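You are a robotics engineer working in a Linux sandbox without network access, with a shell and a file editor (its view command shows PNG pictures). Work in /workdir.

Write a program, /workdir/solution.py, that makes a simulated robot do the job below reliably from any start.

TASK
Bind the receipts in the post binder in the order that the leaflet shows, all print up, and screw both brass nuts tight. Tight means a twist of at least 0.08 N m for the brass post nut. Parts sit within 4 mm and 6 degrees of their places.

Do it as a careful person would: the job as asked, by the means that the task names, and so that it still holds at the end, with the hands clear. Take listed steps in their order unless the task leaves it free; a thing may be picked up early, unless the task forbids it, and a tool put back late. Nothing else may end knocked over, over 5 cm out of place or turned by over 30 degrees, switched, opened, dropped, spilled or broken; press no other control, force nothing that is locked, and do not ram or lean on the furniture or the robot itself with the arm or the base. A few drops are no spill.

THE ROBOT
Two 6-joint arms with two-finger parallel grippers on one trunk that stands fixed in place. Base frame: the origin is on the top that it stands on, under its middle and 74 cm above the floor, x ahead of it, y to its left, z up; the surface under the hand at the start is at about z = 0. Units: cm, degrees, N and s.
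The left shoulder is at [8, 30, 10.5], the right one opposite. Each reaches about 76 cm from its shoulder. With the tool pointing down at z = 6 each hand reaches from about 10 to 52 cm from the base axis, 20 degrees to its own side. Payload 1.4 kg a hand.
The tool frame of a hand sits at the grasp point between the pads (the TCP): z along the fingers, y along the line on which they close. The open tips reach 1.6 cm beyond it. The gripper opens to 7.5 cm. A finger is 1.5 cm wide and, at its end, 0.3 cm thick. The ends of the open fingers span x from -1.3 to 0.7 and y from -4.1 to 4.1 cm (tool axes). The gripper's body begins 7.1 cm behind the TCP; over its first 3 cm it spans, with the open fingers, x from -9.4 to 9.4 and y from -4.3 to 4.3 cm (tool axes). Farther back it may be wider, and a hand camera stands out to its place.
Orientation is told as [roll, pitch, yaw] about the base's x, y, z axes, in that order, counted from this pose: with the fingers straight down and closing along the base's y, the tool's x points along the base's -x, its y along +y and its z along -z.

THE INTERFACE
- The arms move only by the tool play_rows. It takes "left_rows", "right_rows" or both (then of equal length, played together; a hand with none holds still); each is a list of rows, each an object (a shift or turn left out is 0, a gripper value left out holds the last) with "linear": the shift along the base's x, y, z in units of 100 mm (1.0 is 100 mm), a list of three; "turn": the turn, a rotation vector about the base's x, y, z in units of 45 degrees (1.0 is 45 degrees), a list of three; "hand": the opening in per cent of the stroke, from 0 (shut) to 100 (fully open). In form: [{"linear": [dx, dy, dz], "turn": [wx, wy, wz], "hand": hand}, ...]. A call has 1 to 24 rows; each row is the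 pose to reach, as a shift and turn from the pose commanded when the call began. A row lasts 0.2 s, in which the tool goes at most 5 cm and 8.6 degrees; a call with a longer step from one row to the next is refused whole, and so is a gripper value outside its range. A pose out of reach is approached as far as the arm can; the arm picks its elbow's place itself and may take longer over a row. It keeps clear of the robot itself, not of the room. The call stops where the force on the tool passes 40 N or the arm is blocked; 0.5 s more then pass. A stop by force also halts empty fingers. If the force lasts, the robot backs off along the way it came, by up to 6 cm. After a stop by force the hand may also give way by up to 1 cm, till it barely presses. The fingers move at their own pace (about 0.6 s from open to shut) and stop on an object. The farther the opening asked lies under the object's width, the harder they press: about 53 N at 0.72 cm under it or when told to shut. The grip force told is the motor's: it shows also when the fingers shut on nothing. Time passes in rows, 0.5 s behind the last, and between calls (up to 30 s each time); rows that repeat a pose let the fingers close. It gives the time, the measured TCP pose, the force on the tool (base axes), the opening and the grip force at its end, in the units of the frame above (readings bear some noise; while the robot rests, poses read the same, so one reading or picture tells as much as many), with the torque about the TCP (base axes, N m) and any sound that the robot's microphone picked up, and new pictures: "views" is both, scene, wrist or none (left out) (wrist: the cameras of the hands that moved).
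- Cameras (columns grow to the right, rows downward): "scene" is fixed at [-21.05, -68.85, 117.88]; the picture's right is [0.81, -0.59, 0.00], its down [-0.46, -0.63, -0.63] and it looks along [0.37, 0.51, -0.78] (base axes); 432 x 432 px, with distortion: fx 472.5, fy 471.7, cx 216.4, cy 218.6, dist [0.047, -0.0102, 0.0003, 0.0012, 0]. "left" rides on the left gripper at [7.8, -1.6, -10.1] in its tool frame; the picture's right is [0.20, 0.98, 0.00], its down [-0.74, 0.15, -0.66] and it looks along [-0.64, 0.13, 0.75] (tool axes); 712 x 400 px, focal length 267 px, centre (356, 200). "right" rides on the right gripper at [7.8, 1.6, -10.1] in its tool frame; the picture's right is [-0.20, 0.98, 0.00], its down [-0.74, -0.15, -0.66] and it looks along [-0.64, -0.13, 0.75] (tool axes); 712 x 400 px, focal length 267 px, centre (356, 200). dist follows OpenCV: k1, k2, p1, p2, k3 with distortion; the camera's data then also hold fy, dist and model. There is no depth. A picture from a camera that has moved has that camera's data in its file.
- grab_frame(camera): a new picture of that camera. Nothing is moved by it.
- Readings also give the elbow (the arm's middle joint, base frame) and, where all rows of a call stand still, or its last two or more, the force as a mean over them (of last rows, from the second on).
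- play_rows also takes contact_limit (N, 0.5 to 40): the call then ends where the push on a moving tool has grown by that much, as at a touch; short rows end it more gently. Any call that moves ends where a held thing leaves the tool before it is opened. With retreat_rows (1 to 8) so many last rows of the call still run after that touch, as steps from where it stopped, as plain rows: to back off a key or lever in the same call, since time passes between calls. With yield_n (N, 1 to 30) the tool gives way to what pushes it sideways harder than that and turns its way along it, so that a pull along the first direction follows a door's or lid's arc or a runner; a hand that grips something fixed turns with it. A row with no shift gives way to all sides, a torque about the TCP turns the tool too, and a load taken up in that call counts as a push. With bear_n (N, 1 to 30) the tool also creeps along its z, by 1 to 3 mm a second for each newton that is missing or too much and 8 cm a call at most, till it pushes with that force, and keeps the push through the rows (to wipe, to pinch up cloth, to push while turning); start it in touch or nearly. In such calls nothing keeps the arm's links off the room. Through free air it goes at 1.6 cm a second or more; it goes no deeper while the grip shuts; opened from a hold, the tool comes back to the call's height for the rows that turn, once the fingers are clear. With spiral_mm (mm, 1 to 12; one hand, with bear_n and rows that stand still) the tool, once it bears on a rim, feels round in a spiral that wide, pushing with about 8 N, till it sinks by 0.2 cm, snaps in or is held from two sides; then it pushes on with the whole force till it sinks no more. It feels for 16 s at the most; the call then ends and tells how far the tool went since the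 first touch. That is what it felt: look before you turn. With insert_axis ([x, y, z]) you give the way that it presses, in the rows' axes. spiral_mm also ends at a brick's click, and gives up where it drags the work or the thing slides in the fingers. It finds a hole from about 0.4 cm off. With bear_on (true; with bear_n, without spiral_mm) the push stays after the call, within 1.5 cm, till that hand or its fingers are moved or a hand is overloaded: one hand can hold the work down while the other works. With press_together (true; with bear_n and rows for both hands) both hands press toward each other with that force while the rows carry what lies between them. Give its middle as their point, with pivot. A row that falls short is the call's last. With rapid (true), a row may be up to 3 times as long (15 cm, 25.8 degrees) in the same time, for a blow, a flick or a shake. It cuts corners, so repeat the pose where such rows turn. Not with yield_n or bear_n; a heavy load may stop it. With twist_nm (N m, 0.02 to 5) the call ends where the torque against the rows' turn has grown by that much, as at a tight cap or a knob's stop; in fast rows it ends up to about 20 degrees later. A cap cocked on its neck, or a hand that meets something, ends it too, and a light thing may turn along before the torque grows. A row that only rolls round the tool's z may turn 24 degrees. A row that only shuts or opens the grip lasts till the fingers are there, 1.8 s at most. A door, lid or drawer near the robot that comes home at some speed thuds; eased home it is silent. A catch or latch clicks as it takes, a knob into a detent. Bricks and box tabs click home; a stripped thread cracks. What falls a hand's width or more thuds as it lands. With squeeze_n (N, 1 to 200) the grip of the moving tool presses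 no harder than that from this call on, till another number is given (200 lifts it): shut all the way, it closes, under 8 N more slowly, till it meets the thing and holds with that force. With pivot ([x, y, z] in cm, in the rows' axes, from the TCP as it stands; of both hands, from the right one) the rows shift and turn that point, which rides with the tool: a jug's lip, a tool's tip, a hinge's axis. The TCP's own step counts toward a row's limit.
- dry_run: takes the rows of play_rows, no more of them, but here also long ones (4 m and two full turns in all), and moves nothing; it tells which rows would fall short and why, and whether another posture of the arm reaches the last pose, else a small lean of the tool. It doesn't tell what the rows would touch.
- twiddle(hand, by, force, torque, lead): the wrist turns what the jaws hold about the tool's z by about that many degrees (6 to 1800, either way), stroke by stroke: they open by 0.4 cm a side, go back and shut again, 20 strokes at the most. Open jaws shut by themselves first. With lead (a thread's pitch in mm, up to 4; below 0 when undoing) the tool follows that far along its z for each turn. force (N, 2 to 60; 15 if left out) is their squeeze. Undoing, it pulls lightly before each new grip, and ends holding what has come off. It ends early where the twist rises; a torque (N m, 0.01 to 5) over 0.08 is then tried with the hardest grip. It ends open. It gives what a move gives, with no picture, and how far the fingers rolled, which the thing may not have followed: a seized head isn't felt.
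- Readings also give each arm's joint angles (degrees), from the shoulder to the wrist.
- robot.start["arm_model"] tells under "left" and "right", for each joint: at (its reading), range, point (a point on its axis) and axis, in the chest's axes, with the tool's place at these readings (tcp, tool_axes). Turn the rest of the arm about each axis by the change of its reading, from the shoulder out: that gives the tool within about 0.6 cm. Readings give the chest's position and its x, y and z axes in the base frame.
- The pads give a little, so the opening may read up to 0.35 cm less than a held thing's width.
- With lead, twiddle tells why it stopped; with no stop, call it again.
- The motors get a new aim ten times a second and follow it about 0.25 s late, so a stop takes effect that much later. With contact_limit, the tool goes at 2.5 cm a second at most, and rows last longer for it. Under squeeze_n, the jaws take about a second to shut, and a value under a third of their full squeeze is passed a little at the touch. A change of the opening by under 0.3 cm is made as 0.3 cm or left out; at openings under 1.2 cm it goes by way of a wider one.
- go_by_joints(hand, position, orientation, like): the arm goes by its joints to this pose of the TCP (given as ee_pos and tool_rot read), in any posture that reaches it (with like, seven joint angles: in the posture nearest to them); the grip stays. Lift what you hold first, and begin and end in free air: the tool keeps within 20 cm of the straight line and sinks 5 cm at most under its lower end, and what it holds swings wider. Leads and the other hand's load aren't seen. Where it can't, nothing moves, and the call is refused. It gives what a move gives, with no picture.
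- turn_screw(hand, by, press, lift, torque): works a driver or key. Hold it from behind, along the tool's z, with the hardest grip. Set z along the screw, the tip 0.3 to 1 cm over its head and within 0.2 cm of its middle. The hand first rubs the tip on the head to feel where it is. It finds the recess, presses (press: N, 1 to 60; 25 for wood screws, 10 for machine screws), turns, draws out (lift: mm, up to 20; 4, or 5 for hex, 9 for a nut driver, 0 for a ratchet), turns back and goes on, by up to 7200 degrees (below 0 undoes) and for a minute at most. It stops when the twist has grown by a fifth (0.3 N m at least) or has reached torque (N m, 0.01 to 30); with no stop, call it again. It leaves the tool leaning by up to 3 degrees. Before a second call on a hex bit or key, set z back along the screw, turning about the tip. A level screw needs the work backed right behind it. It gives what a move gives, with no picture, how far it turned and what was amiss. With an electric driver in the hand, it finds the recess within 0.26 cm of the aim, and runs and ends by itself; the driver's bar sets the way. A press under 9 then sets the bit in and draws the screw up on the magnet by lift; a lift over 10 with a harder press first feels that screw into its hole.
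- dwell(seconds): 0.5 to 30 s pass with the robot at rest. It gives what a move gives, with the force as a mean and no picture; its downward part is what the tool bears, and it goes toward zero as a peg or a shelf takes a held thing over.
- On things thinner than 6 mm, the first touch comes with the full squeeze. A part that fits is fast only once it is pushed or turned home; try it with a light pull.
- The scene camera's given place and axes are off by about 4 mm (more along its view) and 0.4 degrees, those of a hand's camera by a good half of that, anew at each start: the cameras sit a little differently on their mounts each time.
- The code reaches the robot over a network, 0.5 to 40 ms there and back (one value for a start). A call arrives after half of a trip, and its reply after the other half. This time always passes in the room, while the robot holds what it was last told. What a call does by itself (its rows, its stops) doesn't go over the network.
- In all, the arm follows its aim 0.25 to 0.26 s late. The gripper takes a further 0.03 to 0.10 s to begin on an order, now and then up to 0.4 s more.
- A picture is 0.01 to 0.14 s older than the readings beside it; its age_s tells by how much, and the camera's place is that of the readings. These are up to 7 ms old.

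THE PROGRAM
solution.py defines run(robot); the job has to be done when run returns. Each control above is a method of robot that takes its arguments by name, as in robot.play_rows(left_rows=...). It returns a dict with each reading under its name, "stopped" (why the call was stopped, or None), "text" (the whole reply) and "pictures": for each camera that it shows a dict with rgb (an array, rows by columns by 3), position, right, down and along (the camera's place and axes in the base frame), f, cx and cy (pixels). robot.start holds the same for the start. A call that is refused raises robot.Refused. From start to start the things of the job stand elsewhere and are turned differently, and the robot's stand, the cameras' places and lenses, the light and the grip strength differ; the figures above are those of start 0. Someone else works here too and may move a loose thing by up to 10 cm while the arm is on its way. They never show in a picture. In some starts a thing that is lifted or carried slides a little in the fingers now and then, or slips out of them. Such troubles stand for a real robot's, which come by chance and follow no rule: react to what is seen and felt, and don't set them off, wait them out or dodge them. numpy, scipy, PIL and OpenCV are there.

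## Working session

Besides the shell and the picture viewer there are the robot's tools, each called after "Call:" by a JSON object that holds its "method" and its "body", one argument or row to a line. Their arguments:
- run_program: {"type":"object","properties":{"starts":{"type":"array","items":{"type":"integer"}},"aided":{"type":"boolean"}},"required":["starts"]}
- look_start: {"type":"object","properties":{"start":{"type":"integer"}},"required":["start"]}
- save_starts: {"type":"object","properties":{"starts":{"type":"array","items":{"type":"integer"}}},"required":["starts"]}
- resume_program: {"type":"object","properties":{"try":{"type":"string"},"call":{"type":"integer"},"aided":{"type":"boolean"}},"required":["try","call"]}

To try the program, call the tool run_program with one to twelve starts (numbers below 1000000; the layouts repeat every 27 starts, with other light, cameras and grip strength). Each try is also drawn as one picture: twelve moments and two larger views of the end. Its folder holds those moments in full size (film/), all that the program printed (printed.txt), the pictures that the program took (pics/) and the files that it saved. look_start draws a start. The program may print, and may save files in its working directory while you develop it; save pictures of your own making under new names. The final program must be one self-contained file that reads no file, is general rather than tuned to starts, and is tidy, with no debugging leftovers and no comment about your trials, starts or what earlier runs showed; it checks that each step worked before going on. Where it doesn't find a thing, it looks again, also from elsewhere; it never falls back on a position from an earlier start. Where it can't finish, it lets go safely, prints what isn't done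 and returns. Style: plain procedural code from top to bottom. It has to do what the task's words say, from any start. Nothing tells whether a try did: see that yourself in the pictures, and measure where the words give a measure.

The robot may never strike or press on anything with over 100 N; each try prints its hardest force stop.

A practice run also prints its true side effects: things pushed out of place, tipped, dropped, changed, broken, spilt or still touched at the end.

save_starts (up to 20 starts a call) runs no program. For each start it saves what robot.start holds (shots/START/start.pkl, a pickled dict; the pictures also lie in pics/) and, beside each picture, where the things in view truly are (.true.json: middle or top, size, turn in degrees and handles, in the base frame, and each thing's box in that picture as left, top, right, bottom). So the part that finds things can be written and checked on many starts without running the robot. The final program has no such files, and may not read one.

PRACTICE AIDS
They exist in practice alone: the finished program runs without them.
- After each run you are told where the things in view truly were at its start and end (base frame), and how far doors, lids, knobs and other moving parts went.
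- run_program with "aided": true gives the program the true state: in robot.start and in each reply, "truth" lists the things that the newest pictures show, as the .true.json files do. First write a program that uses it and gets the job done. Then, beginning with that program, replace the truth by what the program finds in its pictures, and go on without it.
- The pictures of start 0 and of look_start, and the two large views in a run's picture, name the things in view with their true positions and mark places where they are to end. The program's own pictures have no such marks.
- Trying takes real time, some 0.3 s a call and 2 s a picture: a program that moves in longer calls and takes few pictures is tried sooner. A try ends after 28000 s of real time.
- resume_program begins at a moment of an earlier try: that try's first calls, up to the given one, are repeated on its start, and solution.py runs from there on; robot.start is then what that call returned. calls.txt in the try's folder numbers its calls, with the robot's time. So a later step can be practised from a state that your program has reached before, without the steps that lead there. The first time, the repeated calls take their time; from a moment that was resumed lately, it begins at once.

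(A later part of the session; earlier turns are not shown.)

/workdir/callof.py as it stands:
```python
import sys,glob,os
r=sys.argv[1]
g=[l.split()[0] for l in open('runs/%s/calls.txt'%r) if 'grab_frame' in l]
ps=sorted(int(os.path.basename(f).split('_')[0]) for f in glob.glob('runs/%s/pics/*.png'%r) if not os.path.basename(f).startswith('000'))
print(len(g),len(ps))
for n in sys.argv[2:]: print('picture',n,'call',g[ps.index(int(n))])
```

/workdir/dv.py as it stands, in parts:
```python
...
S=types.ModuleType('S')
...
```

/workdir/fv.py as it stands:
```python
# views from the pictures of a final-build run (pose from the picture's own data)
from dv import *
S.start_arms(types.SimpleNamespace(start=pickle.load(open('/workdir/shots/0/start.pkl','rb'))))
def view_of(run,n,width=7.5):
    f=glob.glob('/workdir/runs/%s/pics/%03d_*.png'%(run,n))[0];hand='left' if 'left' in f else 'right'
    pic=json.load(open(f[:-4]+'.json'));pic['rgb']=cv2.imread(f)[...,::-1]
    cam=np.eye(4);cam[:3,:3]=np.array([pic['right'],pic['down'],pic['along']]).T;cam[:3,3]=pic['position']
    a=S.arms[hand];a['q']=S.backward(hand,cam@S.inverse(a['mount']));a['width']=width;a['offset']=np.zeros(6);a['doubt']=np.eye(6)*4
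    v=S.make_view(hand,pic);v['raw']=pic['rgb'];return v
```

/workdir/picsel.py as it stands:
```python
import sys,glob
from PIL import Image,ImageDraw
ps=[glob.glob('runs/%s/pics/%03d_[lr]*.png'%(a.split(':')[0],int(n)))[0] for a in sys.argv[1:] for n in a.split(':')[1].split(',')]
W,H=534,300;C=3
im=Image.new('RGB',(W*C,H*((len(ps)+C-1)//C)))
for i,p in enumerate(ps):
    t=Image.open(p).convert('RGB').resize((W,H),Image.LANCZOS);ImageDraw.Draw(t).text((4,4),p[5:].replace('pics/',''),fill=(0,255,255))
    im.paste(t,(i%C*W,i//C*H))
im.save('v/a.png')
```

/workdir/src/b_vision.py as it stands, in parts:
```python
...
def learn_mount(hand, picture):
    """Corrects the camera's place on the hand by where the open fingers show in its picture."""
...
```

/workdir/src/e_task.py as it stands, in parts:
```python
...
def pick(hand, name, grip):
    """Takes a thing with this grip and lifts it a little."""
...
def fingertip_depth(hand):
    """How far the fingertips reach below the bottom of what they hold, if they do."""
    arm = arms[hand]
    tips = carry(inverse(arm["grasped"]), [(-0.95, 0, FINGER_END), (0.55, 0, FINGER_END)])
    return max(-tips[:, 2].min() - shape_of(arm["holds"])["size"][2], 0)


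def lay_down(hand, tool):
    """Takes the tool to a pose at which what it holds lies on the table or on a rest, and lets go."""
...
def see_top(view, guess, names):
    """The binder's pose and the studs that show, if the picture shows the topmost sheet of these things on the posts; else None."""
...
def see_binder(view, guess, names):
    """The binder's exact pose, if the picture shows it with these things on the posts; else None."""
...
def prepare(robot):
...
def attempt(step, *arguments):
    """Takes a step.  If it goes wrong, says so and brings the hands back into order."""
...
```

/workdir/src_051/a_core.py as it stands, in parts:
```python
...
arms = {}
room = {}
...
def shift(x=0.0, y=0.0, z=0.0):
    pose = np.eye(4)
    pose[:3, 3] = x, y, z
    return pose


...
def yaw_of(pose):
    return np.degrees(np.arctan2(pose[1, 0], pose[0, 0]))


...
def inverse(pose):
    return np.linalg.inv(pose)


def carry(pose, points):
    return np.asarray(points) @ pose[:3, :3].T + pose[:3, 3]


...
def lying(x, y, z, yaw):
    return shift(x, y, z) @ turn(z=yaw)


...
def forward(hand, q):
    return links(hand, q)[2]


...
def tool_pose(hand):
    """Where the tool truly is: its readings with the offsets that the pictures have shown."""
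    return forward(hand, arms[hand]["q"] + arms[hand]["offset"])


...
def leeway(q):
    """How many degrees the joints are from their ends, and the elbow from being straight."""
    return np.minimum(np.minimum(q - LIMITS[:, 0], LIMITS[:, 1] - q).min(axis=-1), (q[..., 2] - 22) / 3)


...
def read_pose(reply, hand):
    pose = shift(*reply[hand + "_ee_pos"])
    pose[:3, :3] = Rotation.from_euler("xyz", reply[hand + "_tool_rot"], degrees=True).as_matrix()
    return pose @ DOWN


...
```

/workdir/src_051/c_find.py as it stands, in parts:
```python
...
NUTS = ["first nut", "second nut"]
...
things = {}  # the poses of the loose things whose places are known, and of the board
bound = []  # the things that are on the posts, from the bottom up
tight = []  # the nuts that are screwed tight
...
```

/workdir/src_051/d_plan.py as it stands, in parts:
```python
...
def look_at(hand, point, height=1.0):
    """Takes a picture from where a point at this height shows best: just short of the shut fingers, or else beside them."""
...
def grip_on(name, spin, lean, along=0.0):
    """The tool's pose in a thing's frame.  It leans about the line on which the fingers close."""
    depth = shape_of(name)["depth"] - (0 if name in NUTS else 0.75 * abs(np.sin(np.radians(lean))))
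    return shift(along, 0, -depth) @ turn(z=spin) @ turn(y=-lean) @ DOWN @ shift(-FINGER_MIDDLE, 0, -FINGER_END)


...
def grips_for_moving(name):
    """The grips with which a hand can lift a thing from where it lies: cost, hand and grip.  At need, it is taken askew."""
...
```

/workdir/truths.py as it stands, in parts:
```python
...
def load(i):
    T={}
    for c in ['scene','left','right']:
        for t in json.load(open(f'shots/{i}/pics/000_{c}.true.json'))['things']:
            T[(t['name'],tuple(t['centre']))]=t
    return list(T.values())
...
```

View /workdir/v/a.png

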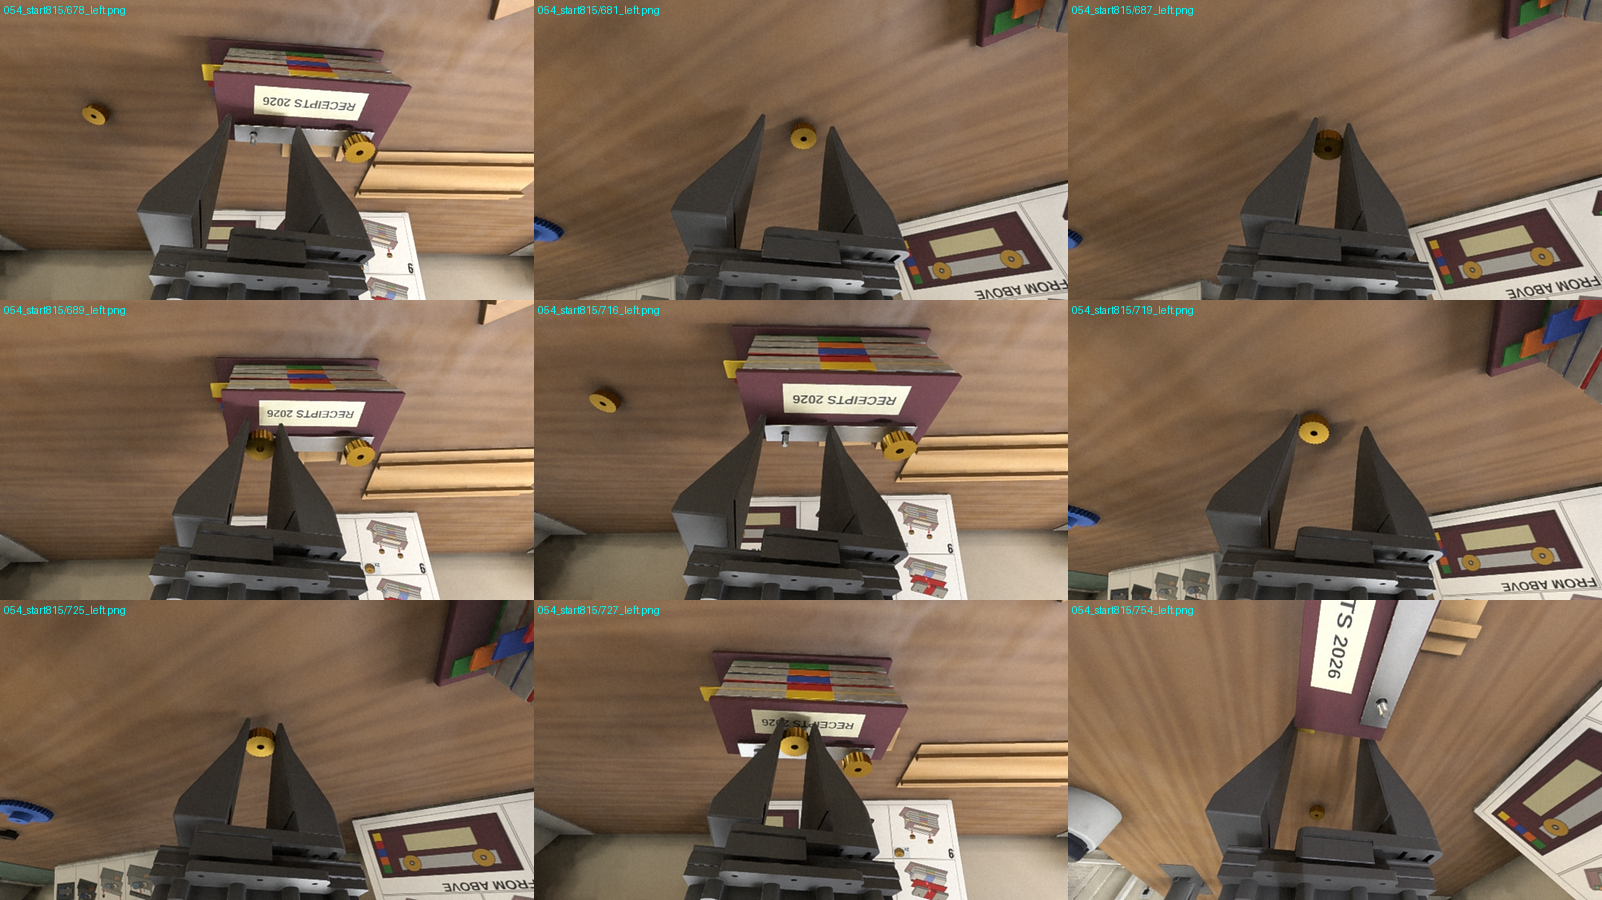

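```bash
cd /workdir && cat > t89.py <<'EOF'
from fv import *
def bp(n,u,z):
    v=view_of('054_start815',n);r=v['pose'][:3,:3]@np.r_[(np.array(u)-v['centre'])/v['focal'],1];e=v['pose'][:3,3]
    return e+r*(z-e[2])/r[2],e
for n,u in ((681,(592,61)),(687,(580,51)),(719,(559,101)),(725,(583,115))): print(n,'corner',*bp(n,u,0))
for n,u in ((681,(360,184)),(719,(328,177))): print(n,'nut',*bp(n,u,1.3))
S.tight[:]=['first nut']
for n,w in ((547,5),(678,4.5),(689,2),(716,4.5),(727,2)):
    v=view_of('054_start815',n,w)
    b,st=S.see_top(v,S.lying(32.5,27.4,0.7,-90),S.STACK+S.NUTS[:1])
    print(n,None if b is None else (b[:3,3],round(S.yaw_of(b),1)),S.arms['left']['offset'])
EOF
python3 t89.py; sed -n 628,700p runs/054_start815/calls.txt | awk '{printf "%s:%s%s ", $1,$2,($4=="grab_frame"?"G":"")}'; echo; sed -n 1,168p src/d_plan.py
```

```text
681 corner [35.39 17.62  0.  ] [26.47  9.47 14.02]
687 corner [35.46 17.96  0.  ] [27.3   9.97 13.79]
719 corner [36.48 15.01  0.  ] [26.07 10.06 11.42]
725 corner [36.79 15.28  0.  ] [24.78  9.41 11.84]
681 nut [36.11  4.6   1.3 ] [26.47  9.47 14.02]
719 nut [34.87  3.47  1.3 ] [26.07 10.06 11.42]
547 (array([31.27, 27.59,  0.72]), np.float64(-92.1)) [ 0.   -0.3   0.12  2.97 -0.73  0.  ]
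678 (array([31.4 , 27.6 ,  0.72]), np.float64(-94.1)) [ 0.   -0.35  0.08  3.43 -0.03 -0.01]
689 (array([31.7 , 27.63,  0.72]), np.float64(-93.7)) [ 0.   -0.2   0.08  2.85  0.06 -0.  ]
716 (array([31.6 , 27.5 ,  0.72]), np.float64(-94.0)) [ 0.   -0.25 -0.13  3.33 -0.25 -0.05]
727 (array([32.76, 24.83,  0.71]), np.float64(-95.3)) [ 0.   -0.03 -0.04  2.77 -0.29  0.02]
628:1223.9 629:1225.5 630:1225.5G 631:1229.0 632:1229.0G 633:1231.7 634:1234.3 635:1236.8 636:1239.3 637:1241.1 638:1242.8 639:1244.6 640:1246.3 641:1249.1 642:1251.6 643:1254.2 644:1256.7 645:1258.4 646:1260.2 647:1261.9 648:1263.7 649:1264.8 650:1269.2 651:1271.7 652:1273.5 653:1275.0 654:1276.0 655:1276.9 656:1280.8 657:1283.3 658:1283.3G 659:1286.7 660:1289.2 661:1289.2G 662:1291.9 663:1294.5 664:1297.0 665:1297.9 666:1299.5 667:1299.5G 668:1303.1 669:1303.2G 670:1305.8 671:1308.4 672:1310.9 673:1313.5 674:1315.2 675:1316.9 676:1318.7 677:1320.4 678:1323.4 679:1325.9 680:1328.4 681:1331.0 682:1332.7 683:1334.5 684:1336.2 685:1337.9 686:1339.3 687:1342.8 688:1345.4 689:1347.2 690:1348.5 691:1349.2 692:1350.2 693:1355.2 694:1357.7 695:1357.7G 696:1363.2 697:1363.2G 698:1367.3 699:1367.3G 700:1371.9 


# ---------------------------------------------------------------- ways through the room

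BOARD_TOP = SHAPES["board"]["size"][2]
CRUISE = 13.5
# A finger flares towards its root.  Points on its outline: x, its thickness there, and z.
FINGER = [(0.6, 0.2, FINGER_END), (-1, 0.2, FINGER_END), (0.6, 1.3, -2.5), (-3.2, 1.3, -2), (-5.3, 1.7, -4), (-7.4, 2.1, -5.4), (-9.4, 2.3, -6.2)]
PALM = np.array([(x, y, -7.1) for x in (-9.4, -6, -3, 0, 3) for y in (-4.3, -2.1, 0, 2.1, 4.3)]
                + [(x, y, z) for x, z in ((9.4, -8.7), (10.8, -10.4), (6.2, -11.5), (-9.4, -10.5)) for y in (-3.8, 0, 3.8)])
WRIST_MOTOR = np.array([-12.9, 0, -14.1])
PILLARS = [(6, 30, 7.4, 17), (6, -30, 7.4, 17), (0, 0, 6.0, 200)]  # the robot's own shoulders and trunk: x, y, radius, height


def gripper(opening=7.5):
    """Points on the gripper and between its fingers, in the tool's frame."""
    return np.vstack([PALM, [(x, part * (opening / 2 + thickness), z) for x, thickness, z in FINGER for part in (-1, -0.5, 0, 0.5, 1)]])


def shoulder_of(hand):
    return np.array([6.0, 30 * SIDE[hand]])


def other_than(hand):
    return "left" if hand == "right" else "right"


def bearing_of(hand, point):
    """The direction of a point from a shoulder, and its distance."""
    x, y = point[:2] - shoulder_of(hand)
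    return np.degrees(np.arctan2(y, x)), np.hypot(x, y)


def nearest_hand(point):
    return min(SIDE, key=lambda hand: abs(bearing_of(hand, point)[1] - 24))


def stack_height():
    """The height of what is on the posts, above the board."""
    return sum(shape_of(name)["size"][2] for name in bound if name not in NUTS)


def footprint(name):
    length, width, height = shape_of(name)["size"]
    ends = (-length / 2, length / 2 + 1.4 * ("card" in name))
    return np.array([(x, y, -height) for x in np.linspace(*ends, 7) for y in (-width / 2, 0, width / 2)])


def gap_to(points, pose, name):
    """How far, seen from above, a set of points, or each of many, is from a thing."""
    shape = shape_of(name)
    local = carry(inverse(pose), points)[..., :2] - [shape["middle"], 0]
    return (np.abs(local) - np.array(shape["size"][:2]) / 2).max(axis=-1).min(axis=-1)


def leaflet_gap(points):
    """How far to the side of the leaflets those of a set of points are that reach behind their faces."""
    x, y, z = np.moveaxis(points, -1, 0)
    aside = y - room["middle"] if "middle" in room else 0 * y
    gaps = np.min([np.abs(aside) - LEAFLET_HALF, aside - RIGHT_END + 6, LEFT_END + 8 - aside], axis=0)
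    return np.where(x > LEAFLET_FOOT - 0.5 + z / 2, gaps, np.inf).min(axis=-1)


def binder_gap(points):
    """How far to the side of the binder's stack and posts those of a set of points are that do not pass above them."""
    along, across, up = np.moveaxis(carry(inverse(things["board"]), points), -1, 0)
    to_stack = np.where(up < stack_height() + 1, np.maximum(np.abs(along - 0.7) - 7.3, np.abs(across) - 2.8), np.inf)
    to_posts = np.where(up < POST_TOP + 0.3, np.hypot(np.abs(along) - 4, across - 1.7) - 1.7, np.inf)
    return np.minimum(to_stack, to_posts).min(axis=-1)


def is_clear(points, floor=-1.0, margin=0.3):
    """Whether a set of points, or each of many, keeps off the table, the robot itself, the leaflets and the binder."""
    x, y, z = np.moveaxis(points, -1, 0)
    hit = z < floor
    for middle_x, middle_y, radius, height in PILLARS:
        hit |= (np.hypot(x - middle_x, y - middle_y) < radius) & (z < height)
    return ~hit.any(axis=-1) & (leaflet_gap(points) > margin - 1) & ("board" not in things or binder_gap(points) > margin)


def body_gap(hand, tools):
    """For a tool pose, or for each of many, how much room the gripper and its camera have beside the arm's foot and the trunk."""
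    way = carry_each(tools, [(-4.4, 0, -5.2), (10.2, 0, -9.1)]) - [5.8, 30 * SIDE[hand], 0]
    to_foot = (np.linalg.norm(np.maximum(np.abs(way) - [0, 2.1, 8.6], 0), axis=-1) - [13.9, 6.9]).min(axis=-1)
    return np.minimum(to_foot, np.linalg.norm(tools[..., :2, :] @ [-2.9, 0, -7.1, 1], axis=-1) - 10.3)


def is_allowed(hand, tool, margin=0.7):
    """Whether the robot would come down on a pose beside its trunk, of which it keeps clear, even if it were so much nearer."""
    outward, first = tool[:2, 3], arms[hand]["q"]
    if np.linalg.norm(outward) > 21:
        return True
    nearer = shift(*-margin * outward / np.linalg.norm(outward)) @ tool
    low, high = joints_for(hand, nearer), joints_for(hand, shift(z=4.5) @ nearer)
    for last in (low + np.sign(RUN_UP) * LAG, low - RUN_UP - np.sign(RUN_UP) * LAG, high - RUN_UP):
        rows = [row_to(hand, forward(hand, first + (last - first) * part)) for part in (0.33, 0.67, 1)]
        answer = room["robot"].dry_run(**{hand + "_rows": rows})["text"]
        if "robot's body" in answer and "no clear posture" in answer:
            return False
    return True


def leaned(hand, pose):
    """The pose, with the fingers tilted away from the shoulder as far as it takes to reach it; or None."""
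    outward = bearing_of(hand, pose[:3, 3])[0]
    for lean in range(0, 42, 2):
        tilted = turn(z=outward) @ turn(y=-lean) @ turn(z=-outward) @ pose
        tilted[:3, 3] = pose[:3, 3]
        if leeway(joints_for(hand, tilted)) > 1.5:
            return tilted
    return None


def raised(hand, q, height, furthest):
    """Joint readings for the tool at this height above where it is at q, drawn in as far as need be."""
    pose = forward(hand, q + arms[hand]["offset"])
    outward = pose[:2, 3] - shoulder_of(hand)
    radius = np.linalg.norm(outward)
    for inward in np.arange(max(radius - furthest, 0), 45, 2.0):
        higher = leaned(hand, shift(*-outward / radius * inward, max(height - pose[2, 3], 0)) @ pose)
        if higher is not None and np.linalg.norm(turn_of(higher @ inverse(pose))) < 5 + inward:
            return joints_for(hand, higher)
    return q


def travel(hand, pose, opening=None):
    """Takes the tool to a pose in free air, by the lowest way that keeps it and what it holds clear of things."""
    arm = arms[hand]
    first, last = arm["q"], reaching(hand, pose)
    points = gripper() if arm["holds"] is None else np.vstack([gripper(), carry(arm["grasped"], footprint(arm["holds"]))])
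    up, down = (raised(hand, q, CRUISE, 99) for q in (first, last))
    out, back = (raised(hand, q, CRUISE + 1, 30) for q in (first, last))
    ways = []
    for stops in ([], [down], [up], [up, down], [up, out, back, down]):
        corners = [first, *stops, last]
        path = [q for a, b in zip(corners, corners[1:]) if np.abs(a - b).max() > 0.01 for q in joint_line(hand, a, b)]
        ways.append((sum(not is_clear(carry(forward(hand, q + arm["offset"]), points), floor=2.8, margin=2.5) for q in path[1:-2]), path))
    if not follow(hand, min(ways, key=lambda way: way[0])[1], opening):
        raise Trouble("a move was stopped")


def facing(hand, bearing, radius, height, lean=0):
    """The pose with the tool at this bearing and distance from the shoulder."""
    return shift(*shoulder_of(hand), height) @ turn(z=bearing) @ shift(x=radius) @ turn(y=-lean) @ DOWN


def make_way_for(hand):
    """Moves the other arm aside."""
    other = other_than(hand)
    beside = SIDE[other] * room.get("middle", 0) + 25
    aside = leaned(other, facing(other, SIDE[other] * np.clip(np.degrees(np.arctan2(beside, 19)), 0, 70), 19, 13))
    if np.linalg.norm((tool_pose(other) - aside)[:3, 3]) > 5:
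        travel(other, aside)


def look_at(hand, point, height=1.0):
    """Takes a picture from where a point at this height shows best: just short of the shut fingers, or else beside them."""
    bearing, choices = bearing_of(hand, point)[0], []
    for swing, radius in [(0, radius) for radius in range(16, 56, 2)] + [(-30, 16), (30, 16)]:
        pose = leaned(hand, facing(hand, bearing + swing, radius, 12.5 + height / 5, -10 * (radius < 18)))
        if pose is not None and ((swing, radius) == (0, 16) or is_clear(carry(shift(x=2) @ pose, gripper(0)), margin=2.5)):
            _, down, along = carry(inverse(pose @ arms[hand]["mount"]), [*point[:2], height])
            miss = abs(np.degrees(np.arctan2(down, along)) + 19)
            choices.append((9 + miss / 5 if swing else miss, pose))
    make_way_for(hand)
    travel(hand, min(choices, key=lambda choice: choice[0])[1], opening=0)
    return look(hand)
```

View /workdir/runs/054_start815/film.png

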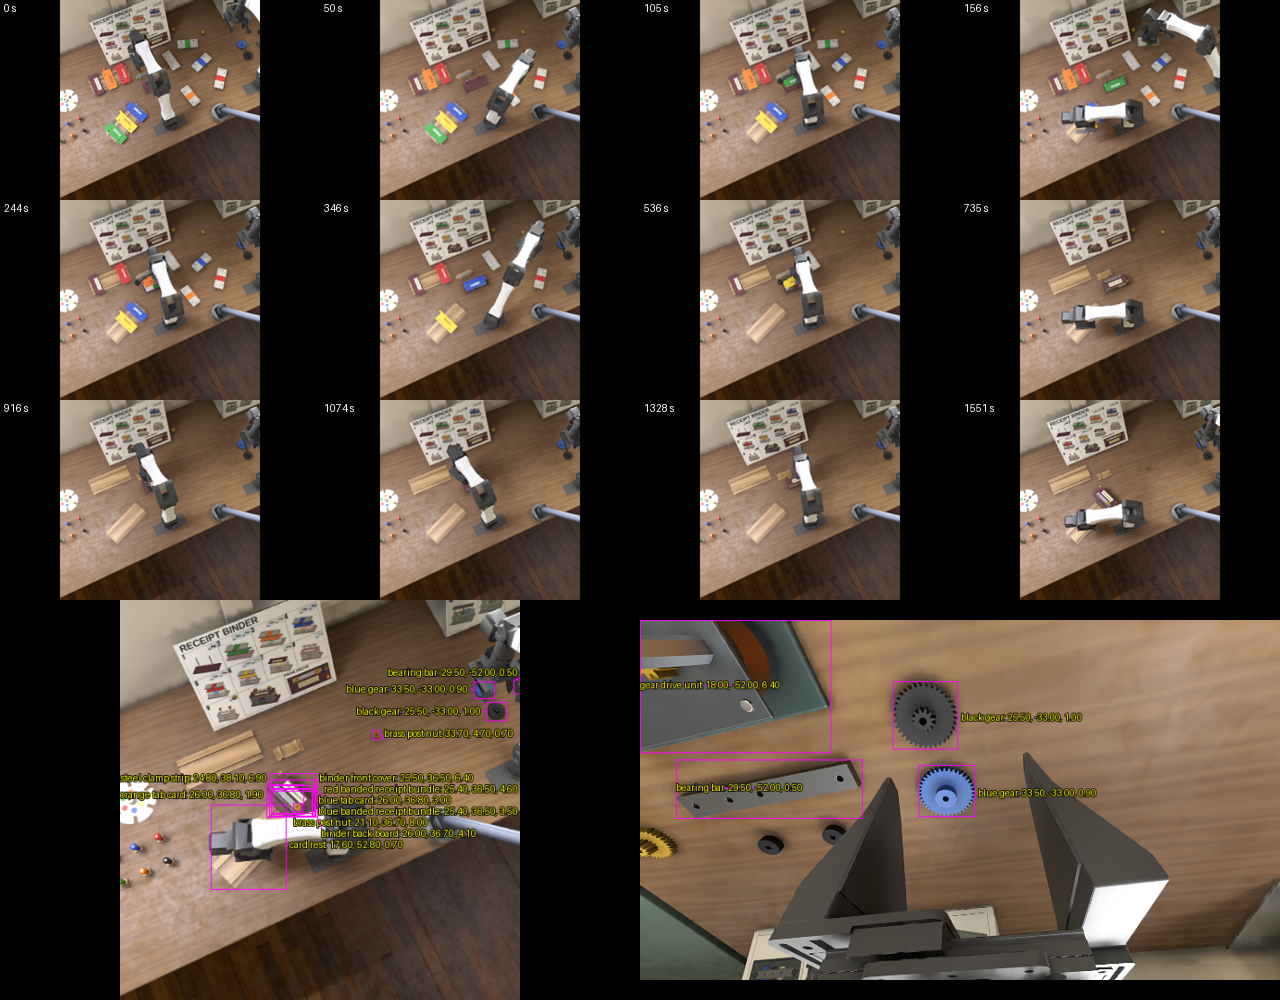

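```bash
cd /workdir && cat > t90.py <<'EOF'
from fv import *
import fv
run='054_start815'
M={h:S.arms[h]['mount'].copy() for h in S.SIDE}
for h in ('left',):
    f='runs/%s/pics/000_%s'%(run,h);pic=json.load(open(f+'.json'));pic['rgb']=cv2.imread(f+'.png')[...,::-1]
    S.note=lambda *a: print(*a) if a[0]=='mount' else None
    S.learn_mount(h,pic)
L=S.arms['left']['mount'].copy()
def nt(*a):
    if a[0]=='top': print('      ',a[1],'ag %.2f seen %.2f'%(a[2]['agree'],a[2]['seen']),'sd',np.sqrt(np.diag(a[2]['covariance'])))
    if a[0]=='studs': print('      studs',a[2],a[3])
S.note=nt
S.tight[:]=['first nut']
for n,w in ((512,4.5),(550,4.5),(678,4.5),(689,2),(716,4.5)):
    S.arms['left']['mount']=M['left'];v=view_of(run,n,w);a=S.arms['left'];a['mount']=L;v['pose']=S.tool_pose('left')@L
    names=S.STACK+S.NUTS[:1] if n>530 else S.STACK
    b=S.see_binder(v,S.lying(31.5,27.4,0.7,-93),names)
    if b is None: print(n,None);continue
    t=S.tool_pose('left');tips=S.carry(S.inverse(b)@t,[(x,y*w/2,1.6) for x in (-1,.6) for y in (-1,1)])+[0,0,.7]
    print(n,b[:3,3],round(S.yaw_of(b),1),a['offset'],'lean %.1f'%np.degrees(np.arccos(-t[2,2])),'tips',tips.mean(0),'lowest %.2f'%tips[:,2].min(),'q',a['q'])
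EOF
python3 t90.py; grep -n "def seat_of" -A14 src/d_plan.py;  grep -n "def rise_to_tips" -A5 src/d_plan.py
```

```text
mount left [-0.22 -0.05  0.29 -0.01 -0.16 -0.04]
       cover ag 0.55 seen 0.48 sd [0.03 0.01 0.03 1.03 0.64 0.25]
       cover ag 0.66 seen 0.47 sd [0.03 0.02 0.03 1.17 0.61 0.22]
       cover ag 0.75 seen 0.51 sd [0.04 0.02 0.08 0.88 0.81 0.35]
       strip ag 0.62 seen 1.00 sd [0.1  0.04 0.08 0.98 1.35 0.68]
512 None
       cover ag 0.52 seen 0.54 sd [0.03 0.01 0.03 1.11 0.63 0.22]
       cover ag 0.57 seen 0.58 sd [0.02 0.02 0.03 0.98 0.56 0.24]
       cover ag 0.41 seen 0.50 sd [0.08 0.04 0.14 0.98 1.28 0.5 ]
       cover ag 0.65 seen 0.48 sd [0.04 0.02 0.05 0.69 0.68 0.29]
       cover ag 0.99 seen 0.62 sd [0.02 0.01 0.03 0.79 0.53 0.19]
      studs [0.9  0.71] [-0.05  0.03 -0.    0.  ]
       strip ag 0.89 seen 1.00 sd [0.04 0.03 0.05 0.81 1.15 0.58]
550 [31.1  27.8   0.72] -92.0 [ 0.   -0.18  0.22  2.92 -0.68 -0.01] lean 0.8 tips [-3.96  1.64 10.5 ] lowest 10.48 q [-3.4   8.01 96.73 71.6  91.   -0.01]
       cover ag 0.81 seen 0.57 sd [0.02 0.02 0.04 0.68 0.52 0.22]
       cover ag 0.98 seen 0.63 sd [0.02 0.02 0.03 0.57 0.44 0.21]
      studs [ 0.24 -0.24] [-0.01 -0.02 -0.   -0.  ]
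       strip ag 0.87 seen 0.74 sd [0.07 0.05 0.07 0.79 0.93 0.68]
678 [31.31 27.82  0.72] -94.1 [ 0.   -0.03  0.3   2.92 -0.16 -0.  ] lean 0.4 tips [3.3  0.53 8.01] lowest 8.00 q [ 12.12   6.91 103.46  66.03  90.24   0.51]
       cover ag 0.63 seen 0.61 sd [0.02 0.02 0.04 0.68 0.51 0.23]
       cover ag 0.90 seen 0.68 sd [0.02 0.02 0.03 0.57 0.44 0.22]
       strip ag 0.66 seen 0.61 sd [0.07 0.06 0.07 0.85 0.94 0.74]
689 [31.69 27.79  0.72] -93.7 [ 0.    0.09  0.29  2.25 -0.13  0.  ] lean 0.3 tips [ 3.69 -0.79  8.52] lowest 8.52 q [ 13.43   5.52 103.82  68.29  90.04  -1.1 ]
       cover ag 0.71 seen 0.66 sd [0.02 0.02 0.02 0.57 0.41 0.21]
       cover ag 0.96 seen 0.62 sd [0.02 0.02 0.02 0.49 0.36 0.22]
      studs [0.48 0.26] [-0.03  0.02  0.    0.  ]
       strip ag 0.87 seen 0.76 sd [0.07 0.06 0.06 0.71 0.8  0.75]
716 [31.49 27.74  0.72] -93.8 [ 0.    0.03  0.11  2.85 -0.35 -0.02] lean 7.6 tips [3.14 1.12 7.21] lowest 7.05 q [ 12.77   1.75 110.3   57.44  91.51  -1.82]
285:def seat_of(name):
286-    """A thing's pose in the binder's frame when it has gone down the posts; a nut's when it starts on its stud."""
287-    if name in NUTS:
288-        return shift(*POSTS[NUTS.index(name)]) @ shift(z=POST_TOP - BOARD_TOP + 0.85)
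289-    return shift(0, 1.7 * (name == "strip"), stack_height() + shape_of(name)["size"][2])
290-
291-
292-def rise_to_tips(name):
293-    """How far above its seat a thing is when it touches the tips of the studs."""
294-    return POST_TOP - BOARD_TOP + shape_of(name)["size"][2] - seat_of(name)[2, 3]
295-
296-
297-def grips_for_binder(name):
298-    """The grips with which a hand can put a thing on the posts: cost, hand, grip and the thing's pose on the binder."""
299-    choices = []
292:def rise_to_tips(name):
293-    """How far above its seat a thing is when it touches the tips of the studs."""
294-    return POST_TOP - BOARD_TOP + shape_of(name)["size"][2] - seat_of(name)[2, 3]
295-
296-
297-def grips_for_binder(name):
```

```bash
cd /workdir && cat runs/*/notes.txt | grep '!!' | sed -E 's/^\[[^]]*\] +//; s/-?[0-9]+(\.[0-9]+)?/N/g' | cut -c1-330 | sort | uniq -c | sort -rn | head -30; grep -rh "joints allow" runs/*/printed.txt runs/*/notes.txt 2>/dev/null | cut -c1-300 | head -5; grep -h "out of reach" runs/*/notes.txt | grep '!!' | cut -c1-330 | head -12
```

```text
    408 !! play_rows None ['stops so far: N']
    272 !! play_rows stopped in row N (left hand): the torque grew by the amount asked; the commanded pose is now the measured one ['stopped in row N (left hand): the torque grew by the amount asked; the commanded pose is now the measured one']
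     11 !! play_rows None ["left hand out of reach, approached as far as the arm can: row N (row N: the arm would meet the robot's body; short by N cm and N degrees)"]
      8 !! play_rows stopped in row N (left hand): the held thing left the tool; the commanded pose is now the measured one ['stopped in row N (left hand): the held thing left the tool; the commanded pose is now the measured one']
      6 !! play_rows stopped in row N (right hand): the held thing left the tool; the commanded pose is now the measured one ['stopped in row N (right hand): the held thing left the tool; the commanded pose is now the measured one']
      6 !! play_rows stopped in row N (left hand): the force on the tool passed its limit at N N (the readings are from after the stop); the commanded pose is now the measured one ['stopped in row N (left hand): the force on the tool passed its limit at N N (the readings are from after the stop); the commanded pose is now the measured o
      2 !! play_rows stopped in row N (right hand): the arm was blocked; the commanded pose is now the measured one ['the right forearm leant on something, up to N N', 'stopped in row N (right hand): the arm was blocked; the commanded pose is now the measured one']
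      2 !! play_rows stopped in row N (left hand): the held thing left the tool; the commanded pose is now the measured one ['heard: thud', 'stopped in row N (left hand): the held thing left the tool; the commanded pose is now the measured one']
      2 !! play_rows None ['the right forearm leant on something, up to N N', 'stops so far: N']
      2 !! play_rows None ["left hand out of reach, approached as far as the arm can: row N (row N: the arm can't take that pose from this posture; short by N cm and N degrees)"]
      1 !! play_rows stopped in row N (right hand): the arm was blocked; the commanded pose is now the measured one ['the right forearm leant on something, up to N N', 'stops so far: N', 'stopped in row N (right hand): the arm was blocked; the commanded pose is now the measured one']
      1 !! play_rows None ['right hand out of reach, approached as far as the arm can: row N (row N: joint N at its end (N is at the shoulder); short by N cm and N degrees)']
      1 !! play_rows None ['left hand out of reach, approached as far as the arm can: row N (row N: joint N at its end (N is at the shoulder); short by N cm and N degrees)']
      1 !! play_rows None ["right hand out of reach, approached as far as the arm can: row N (row N: the arm would meet the robot's body; short by N cm and N degrees)"]
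      1 !! play_rows None ["right hand out of reach, approached as far as the arm can: row N (row N: the arm can't take that pose from this posture; short by N cm and N degrees)"]
      1 !! play_rows None ["left hand out of reach, approached as far as the arm can: row N (row N: the arm can't take that pose from this posture; short by N cm and N degrees)", ]
right joints allow a turn about the tool's z of: [110.0, -130.0]
dict_keys(['stopped', 'text', 'time_s', 'left_ee_pos', 'left_tool_rot', 'left_ft_force', 'left_torque', 'left_gripper_width', 'left_grasp_force', 'left_joint angles', 'left_elbow', 'right_ee_pos', 'right_tool_rot', 'right_ft_force', 'right_torque', 'right_gripper_width', 'right_grasp_force', 'right_
left joints allow a turn about the tool's z of: [60.0, -180.0]
right joints allow a turn about the tool's z of: [120.0, -110.0]
[896 1749s] dict_keys(['stopped', 'text', 'time_s', 'left_ee_pos', 'left_tool_rot', 'left_ft_force', 'left_torque', 'left_gripper_width', 'left_grasp_force', 'left_joint angles', 'left_elbow', 'right_ee_pos', 'right_tool_rot', 'right_ft_force', 'right_torque', 'right_gripper_width', 'right_grasp_for
[187 409s]    !! play_rows None ["left hand out of reach, approached as far as the arm can: row 1 (row 1: the arm can't take that pose from this posture; short by 0.0 cm and 3.0 degrees)", ]
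[870 1761s]    !! play_rows None ["left hand out of reach, approached as far as the arm can: row 1 (row 1: the arm can't take that pose from this posture; short by 0.0 cm and 3.0 degrees)"]
[866 1775s]    !! play_rows None ["left hand out of reach, approached as far as the arm can: row 1 (row 1: the arm can't take that pose from this posture; short by 0.0 cm and 3.0 degrees)"]
[676 1439s]    !! play_rows None ["left hand out of reach, approached as far as the arm can: row 7 (row 7: the arm would meet the robot's body; short by 0.7 cm and 1.0 degrees)"]
[419 786s]    !! play_rows None ['left hand out of reach, approached as far as the arm can: row 4 (row 4: joint 6 at its end (1 is at the shoulder); short by 0.1 cm and 8.0 degrees)']
[291 577s]    !! play_rows None ["left hand out of reach, approached as far as the arm can: row 1 (row 1: the arm would meet the robot's body; short by 1.3 cm and 4.0 degrees)"]
[301 592s]    !! play_rows None ["left hand out of reach, approached as far as the arm can: row 1 (row 1: the arm would meet the robot's body; short by 1.3 cm and 5.0 degrees)"]
[310 604s]    !! play_rows None ["left hand out of reach, approached as far as the arm can: row 1 (row 1: the arm would meet the robot's body; short by 1.8 cm and 6.0 degrees)"]
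[320 621s]    !! play_rows None ["left hand out of reach, approached as far as the arm can: row 1 (row 1: the arm would meet the robot's body; short by 1.4 cm and 5.0 degrees)"]
[329 633s]    !! play_rows None ["left hand out of reach, approached as far as the arm can: row 1 (row 1: the arm would meet the robot's body; short by 1.6 cm and 6.0 degrees)"]
[339 649s]    !! play_rows None ["left hand out of reach, approached as far as the arm can: row 1 (row 1: the arm would meet the robot's body; short by 1.3 cm and 5.0 degrees)"]
[348 662s]    !! play_rows None ["left hand out of reach, approached as far as the arm can: row 4 (row 4: the arm would meet the robot's body; short by 1.9 cm and 3.0 degrees)"]
```

```bash
cd /workdir && cat > t91.py <<'EOF'
from fv import *
run='054_start815'
for n in (550,553,631,637,644,661,664,670,678,681,687,689,716,719,725,727,754,756,758,760,768,770):
    v=view_of(run,n);a=S.arms[v['hand']];t=S.tool_pose(v['hand'])
    print(n,v['hand'],'tcp read',t[:3,3],'q',a['q'],'leeway %.1f'%S.leeway(a['q']))
EOF
python3 t91.py; python3 callof.py 054_start815 644 651 654 661 664 670 678;  sed -n 585,625p runs/054_start815/calls.txt | awk '{printf "%s:%s%s ", $1,$2,($4=="grab_frame"?"G":"")}'; python3 picsel.py 054_start815:644,651,654,661,664,670
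```

```text
550 left tcp read [33.98 31.95 11.95] q [-3.4   8.01 96.73 71.6  91.   -0.01] leeway 16.4
553 left tcp read [34.09 32.18 10.17] q [-12.28  -4.28 114.12  66.77  91.14 108.26] leeway 9.7
631 left tcp read [34.41 31.96  9.8 ] q [-11.7   -3.89 114.64  65.55  91.11 108.78] leeway 9.2
637 left tcp read [34.52 32.04  9.84] q [-11.93  -3.92 114.65  65.5   90.81 110.13] leeway 7.9
644 left tcp read [34.61 31.92  9.72] q [-11.53  -3.55 114.54  65.21  91.12 109.01] leeway 9.0
661 left tcp read [34.57  5.39 13.13] q [41.03 31.16 62.77 82.28 91.09  1.64] leeway 5.7
664 left tcp read [60.62  1.75  8.19] q [28.24 54.02 43.37 39.96 95.08  6.8 ] leeway 7.1
670 left tcp read [60.04  1.85  6.55] q [28.85 53.26 47.91 37.49 96.86  7.44] leeway 8.6
678 left tcp read [32.75 24.29  9.55] q [ 12.12   6.91 103.46  66.03  90.24   0.51] leeway 22.0
681 left tcp read [33.91  5.48  4.32] q [41.3  31.04 83.2  63.07 90.44  1.66] leeway 20.4
687 left tcp read [34.78  6.25  4.01] q [40.18 32.37 81.97 63.8  91.62  0.64] leeway 20.0
689 left tcp read [31.55 24.   10.13] q [ 13.43   5.52 103.82  68.29  90.04  -1.1 ] leeway 19.7
716 left tcp read [33.26 24.41  8.83] q [ 12.77   1.75 110.3   57.44  91.51  -1.82] leeway 29.4
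719 left tcp read [34.6   5.39  3.01] q [41.21 25.38 94.31 49.56 91.57  1.64] leeway 24.1
725 left tcp read [33.24  4.54  3.46] q [43.06 23.77 95.55 49.51 90.9   3.36] leeway 24.5
727 left tcp read [32.25 24.33  9.02] q [ 12.86  -0.2  111.83  58.09  90.64  -1.65] leeway 29.9
754 left tcp read [33.31 21.31  6.66] q [ 26.64   5.69 112.15  59.9   91.46 -66.98] leeway 28.1
756 left tcp read [32.7  28.55  8.32] q [  4.51   6.38 106.95  63.55  91.59  -2.61] leeway 24.5
758 left tcp read [32.97 19.8   8.27] q [ 21.62  10.78 101.93  64.02  91.33  -0.84] leeway 24.0
760 left tcp read [32.8  36.63  8.18] q [-14.05   6.48 106.93  61.48  89.77   0.14] leeway 26.5
768 left tcp read [32.96 22.63  6.67] q [ 30.43   1.94 118.52  58.44 100.42 -83.25] leeway 29.6
770 left tcp read [32.54 27.76  9.1 ] q [  4.8    5.59 105.96  64.96  89.87  -0.29] leeway 23.0
162 162
picture 644 call 588
picture 651 call 595
picture 654 call 598
picture 661 call 605
picture 664 call 608
picture 670 call 614
picture 678 call 621
585:1134.3 586:1135.8 587:1138.4 588:1138.4G 589:1140.6 590:1144.0 591:1144.9 592:1146.2 593:1151.8 594:1155.7 595:1155.8G 596:1158.6 597:1161.2 598:1161.2G 599:1162.2 600:1163.1 601:1164.5 602:1165.4 603:1171.3 604:1176.4 605:1176.5G 606:1179.6 607:1182.1 608:1182.1G 609:1184.8 610:1187.5 611:1190.3 612:1191.2 613:1192.5 614:1192.6G 615:1197.2 616:1199.7 617:1201.1 618:1202.4 619:1206.4 620:1209.0 621:1209.0G 622:1212.5 623:1215.0 624:1215.1G 625:1217.7 
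```

```bash
cd /workdir && cat > r8.py <<'EOF'
_play = play
def play(hand, commands, opening=None, again=True, **options):
    import sys
    r = _play(hand, commands, opening, again, **options); R = room['robot']
    want = forward(hand, commands[-1]); d = (read_pose(R.last, hand) - want)[:3, 3]
    f = sys._getframe(1); who = f.f_code.co_name + '<' + f.f_back.f_code.co_name + '<' + f.f_back.f_back.f_code.co_name
    say('   play', hand[0], who, r, 'cmd', want[:3, 3], 'read-cmd', d, 'dq', arms[hand]['q'] - commands[-1], 'F', R.last[hand + '_ft_force'])
    return r
def run(robot):
    try:
        R = Spy(robot); prepare(R); attempt(stand_ready); attempt(survey, ['board'])
        name = 'second nut'; hand = 'left'
        for n in NUTS: things.pop(n, None)
        things[name] = lying(61, 2, 1.3, 0)
        bound[:] = []
        opts = [g for g in grips_for_moving(name) if g[1] == hand]
        say('grips', len(opts))
        grip = opts[0][2]
        pick(hand, name, grip)
        lay_down(hand, shift(z=fingertip_depth(hand)) @ lying(41, 4, 1.3, yaw_of(tool_pose(hand) @ arms[hand]['grasped']) - 8) @ inverse(arms[hand]['grasped']))
        say(R.last['text'])
        look_at(hand, np.array([33, 27, 1.0]))
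        for _ in range(2):
            pick(hand, name, grip_on(name, 0, 8))
            lay_down(hand, shift(z=-1.5) @ arms[hand]['took at'])
            look_at(hand, np.array([33, 27, 1.0]))
    except Exception: say(traceback.format_exc())
    finally: say('end')
EOF
./mk r8.py; grep -n "def plan_relay" -A36 src/d_plan.py
```

```text
352:def plan_relay(name, binder_grips):
353-    """The cost, hand, grip and spot with which to move a thing on its way to the binder.  The cost is infinite if there is none."""
354-    spots, narrowness = free_spots(name, things[name][:2, 3])
355-
356-    def holding(hand, grip, least):
357-        return strain(hand, name, alike(name, spots), grip, least=least)
358-
359-    onward = narrowness + np.min([cost + holding(hand, grip, 6).min(axis=1) for cost, hand, grip, _ in binder_grips[:5]], axis=0)
360-    plain = [holding(hand, grip_on(name, spin, lean), 6).min(axis=1) for hand in SIDE for spin in spins_for(name) for lean in (0, 16)]
361-    again = np.min([costs + (costs + onward).min(initial=np.inf) for costs in plain], axis=0)
362-    onward = np.minimum(onward, narrowness + again + RELAY)
363-    best = (np.inf, None, None, None)
364-    for cost, hand, grip in grips_for_moving(name) if len(spots) else []:
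365-        costs = cost + holding(hand, grip, 4) + onward[:, None] + RELAY
366-        for index in np.argsort(costs, axis=None, kind="stable")[:40]:
367-            spot = alike(name, spots).reshape(-1, 4, 4)[index]
368-            if costs.flat[index] < best[0] and is_allowed(hand, spot @ grip):
369-                best = (costs.flat[index], hand, grip, spot)
370-    return best
371-
372-
373-def plan_binding(name, binder_grips):
374-    """The cost, hand, grip and seat with which to put a thing straight on the posts."""
375-    plans = [(cost + way_to_take(hand, name, grip)[0], hand, grip, seat) for cost, hand, grip, seat in binder_grips]
376-    return min(plans, key=lambda plan: plan[0])
```

Call:
{"method": "run_program", "body": {
  "starts": [815]
}}

```text
start 815: the program ran to its end; ended at 34 s after 13 calls; force stops 0; side effects: binder leaflet is still touched; picture: runs/055_start815/film.png
truly, at the start (base frame, cm): green tab card middle [14.9, 61.0, 1.4], turned 23.0 degrees; green banded receipt bundle middle [48.3, -2.1, 0.5], turned -109.0 degrees; orange tab card middle [47.2, 51.8, 1.4], turned 0.0 degrees; orange banded receipt bundle middle [16.9, 11.4, 0.5], turned 12.0 degrees; blue tab card middle [21.6, 45.1, 1.4], turned 23.0 degrees; blue banded receipt bundle middle [33.4, -4.5, 0.5], turned -70.0 degrees; red tab card middle [47.2, 43.2, 1.4], turned 0.0 degrees; red banded receipt bundle middle [19.1, -10.2, 0.5], turned 140.0 degrees; yellow tab card middle [18.3, 53.1, 1.4], turned 23.0 degrees; yellow banded receipt bundle middle [42.5, 12.3, 0.5], turned 9.0 degrees; binder front cover middle [46.5, 60.4, 1.6], turned 0.0 degrees; steel clamp strip middle [40.6, 31.4, 1.6], turned -89.0 degrees;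 brass post nut middle [61.0, 2.0, 0.7], turned 165.0 degrees; brass post nut middle [51.4, -14.3, 0.7], turned -101.0 degrees; bar rest middle [40.6, 31.4, 0.7], turned -89.0 degrees; binder back board middle [32.5, 27.4, 4.1], turned -90.0 degrees
truly, at the end (base frame, cm): green tab card middle [14.9, 61.0, 1.4], turned 23.0 degrees; green banded receipt bundle middle [48.3, -2.1, 0.5], turned -109.0 degrees; orange tab card middle [47.2, 51.8, 1.4], turned 0.0 degrees; orange banded receipt bundle middle [16.9, 11.4, 0.5], turned 12.0 degrees; blue tab card middle [21.6, 45.1, 1.4], turned 23.0 degrees; blue banded receipt bundle middle [33.4, -4.5, 0.5], turned -70.0 degrees; red tab card middle [45.5, 43.0, 1.4], turned -12.0 degrees; red banded receipt bundle middle [19.1, -10.2, 0.5], turned 140.0 degrees; yellow tab card middle [18.3, 53.1, 1.4], turned 23.0 degrees; yellow banded receipt bundle middle [42.5, 12.3, 0.5], turned 9.0 degrees; binder front cover middle [46.5, 60.4, 1.6], turned 0.0 degrees; steel clamp strip middle [40.6, 31.4, 1.6], turned -89.0 degrees; brass post nut middle [61.0, 2.0, 0.7], turned 165.0 degrees; brass post nut middle [51.4, -14.3, 0.7], turned -101.0 degrees; gear drive unit middle [18.0, -52.0, 6.4], turned -90.0 degrees; black gear middle [25.5, -33.0, 1.0], turned -90.0 degrees
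```

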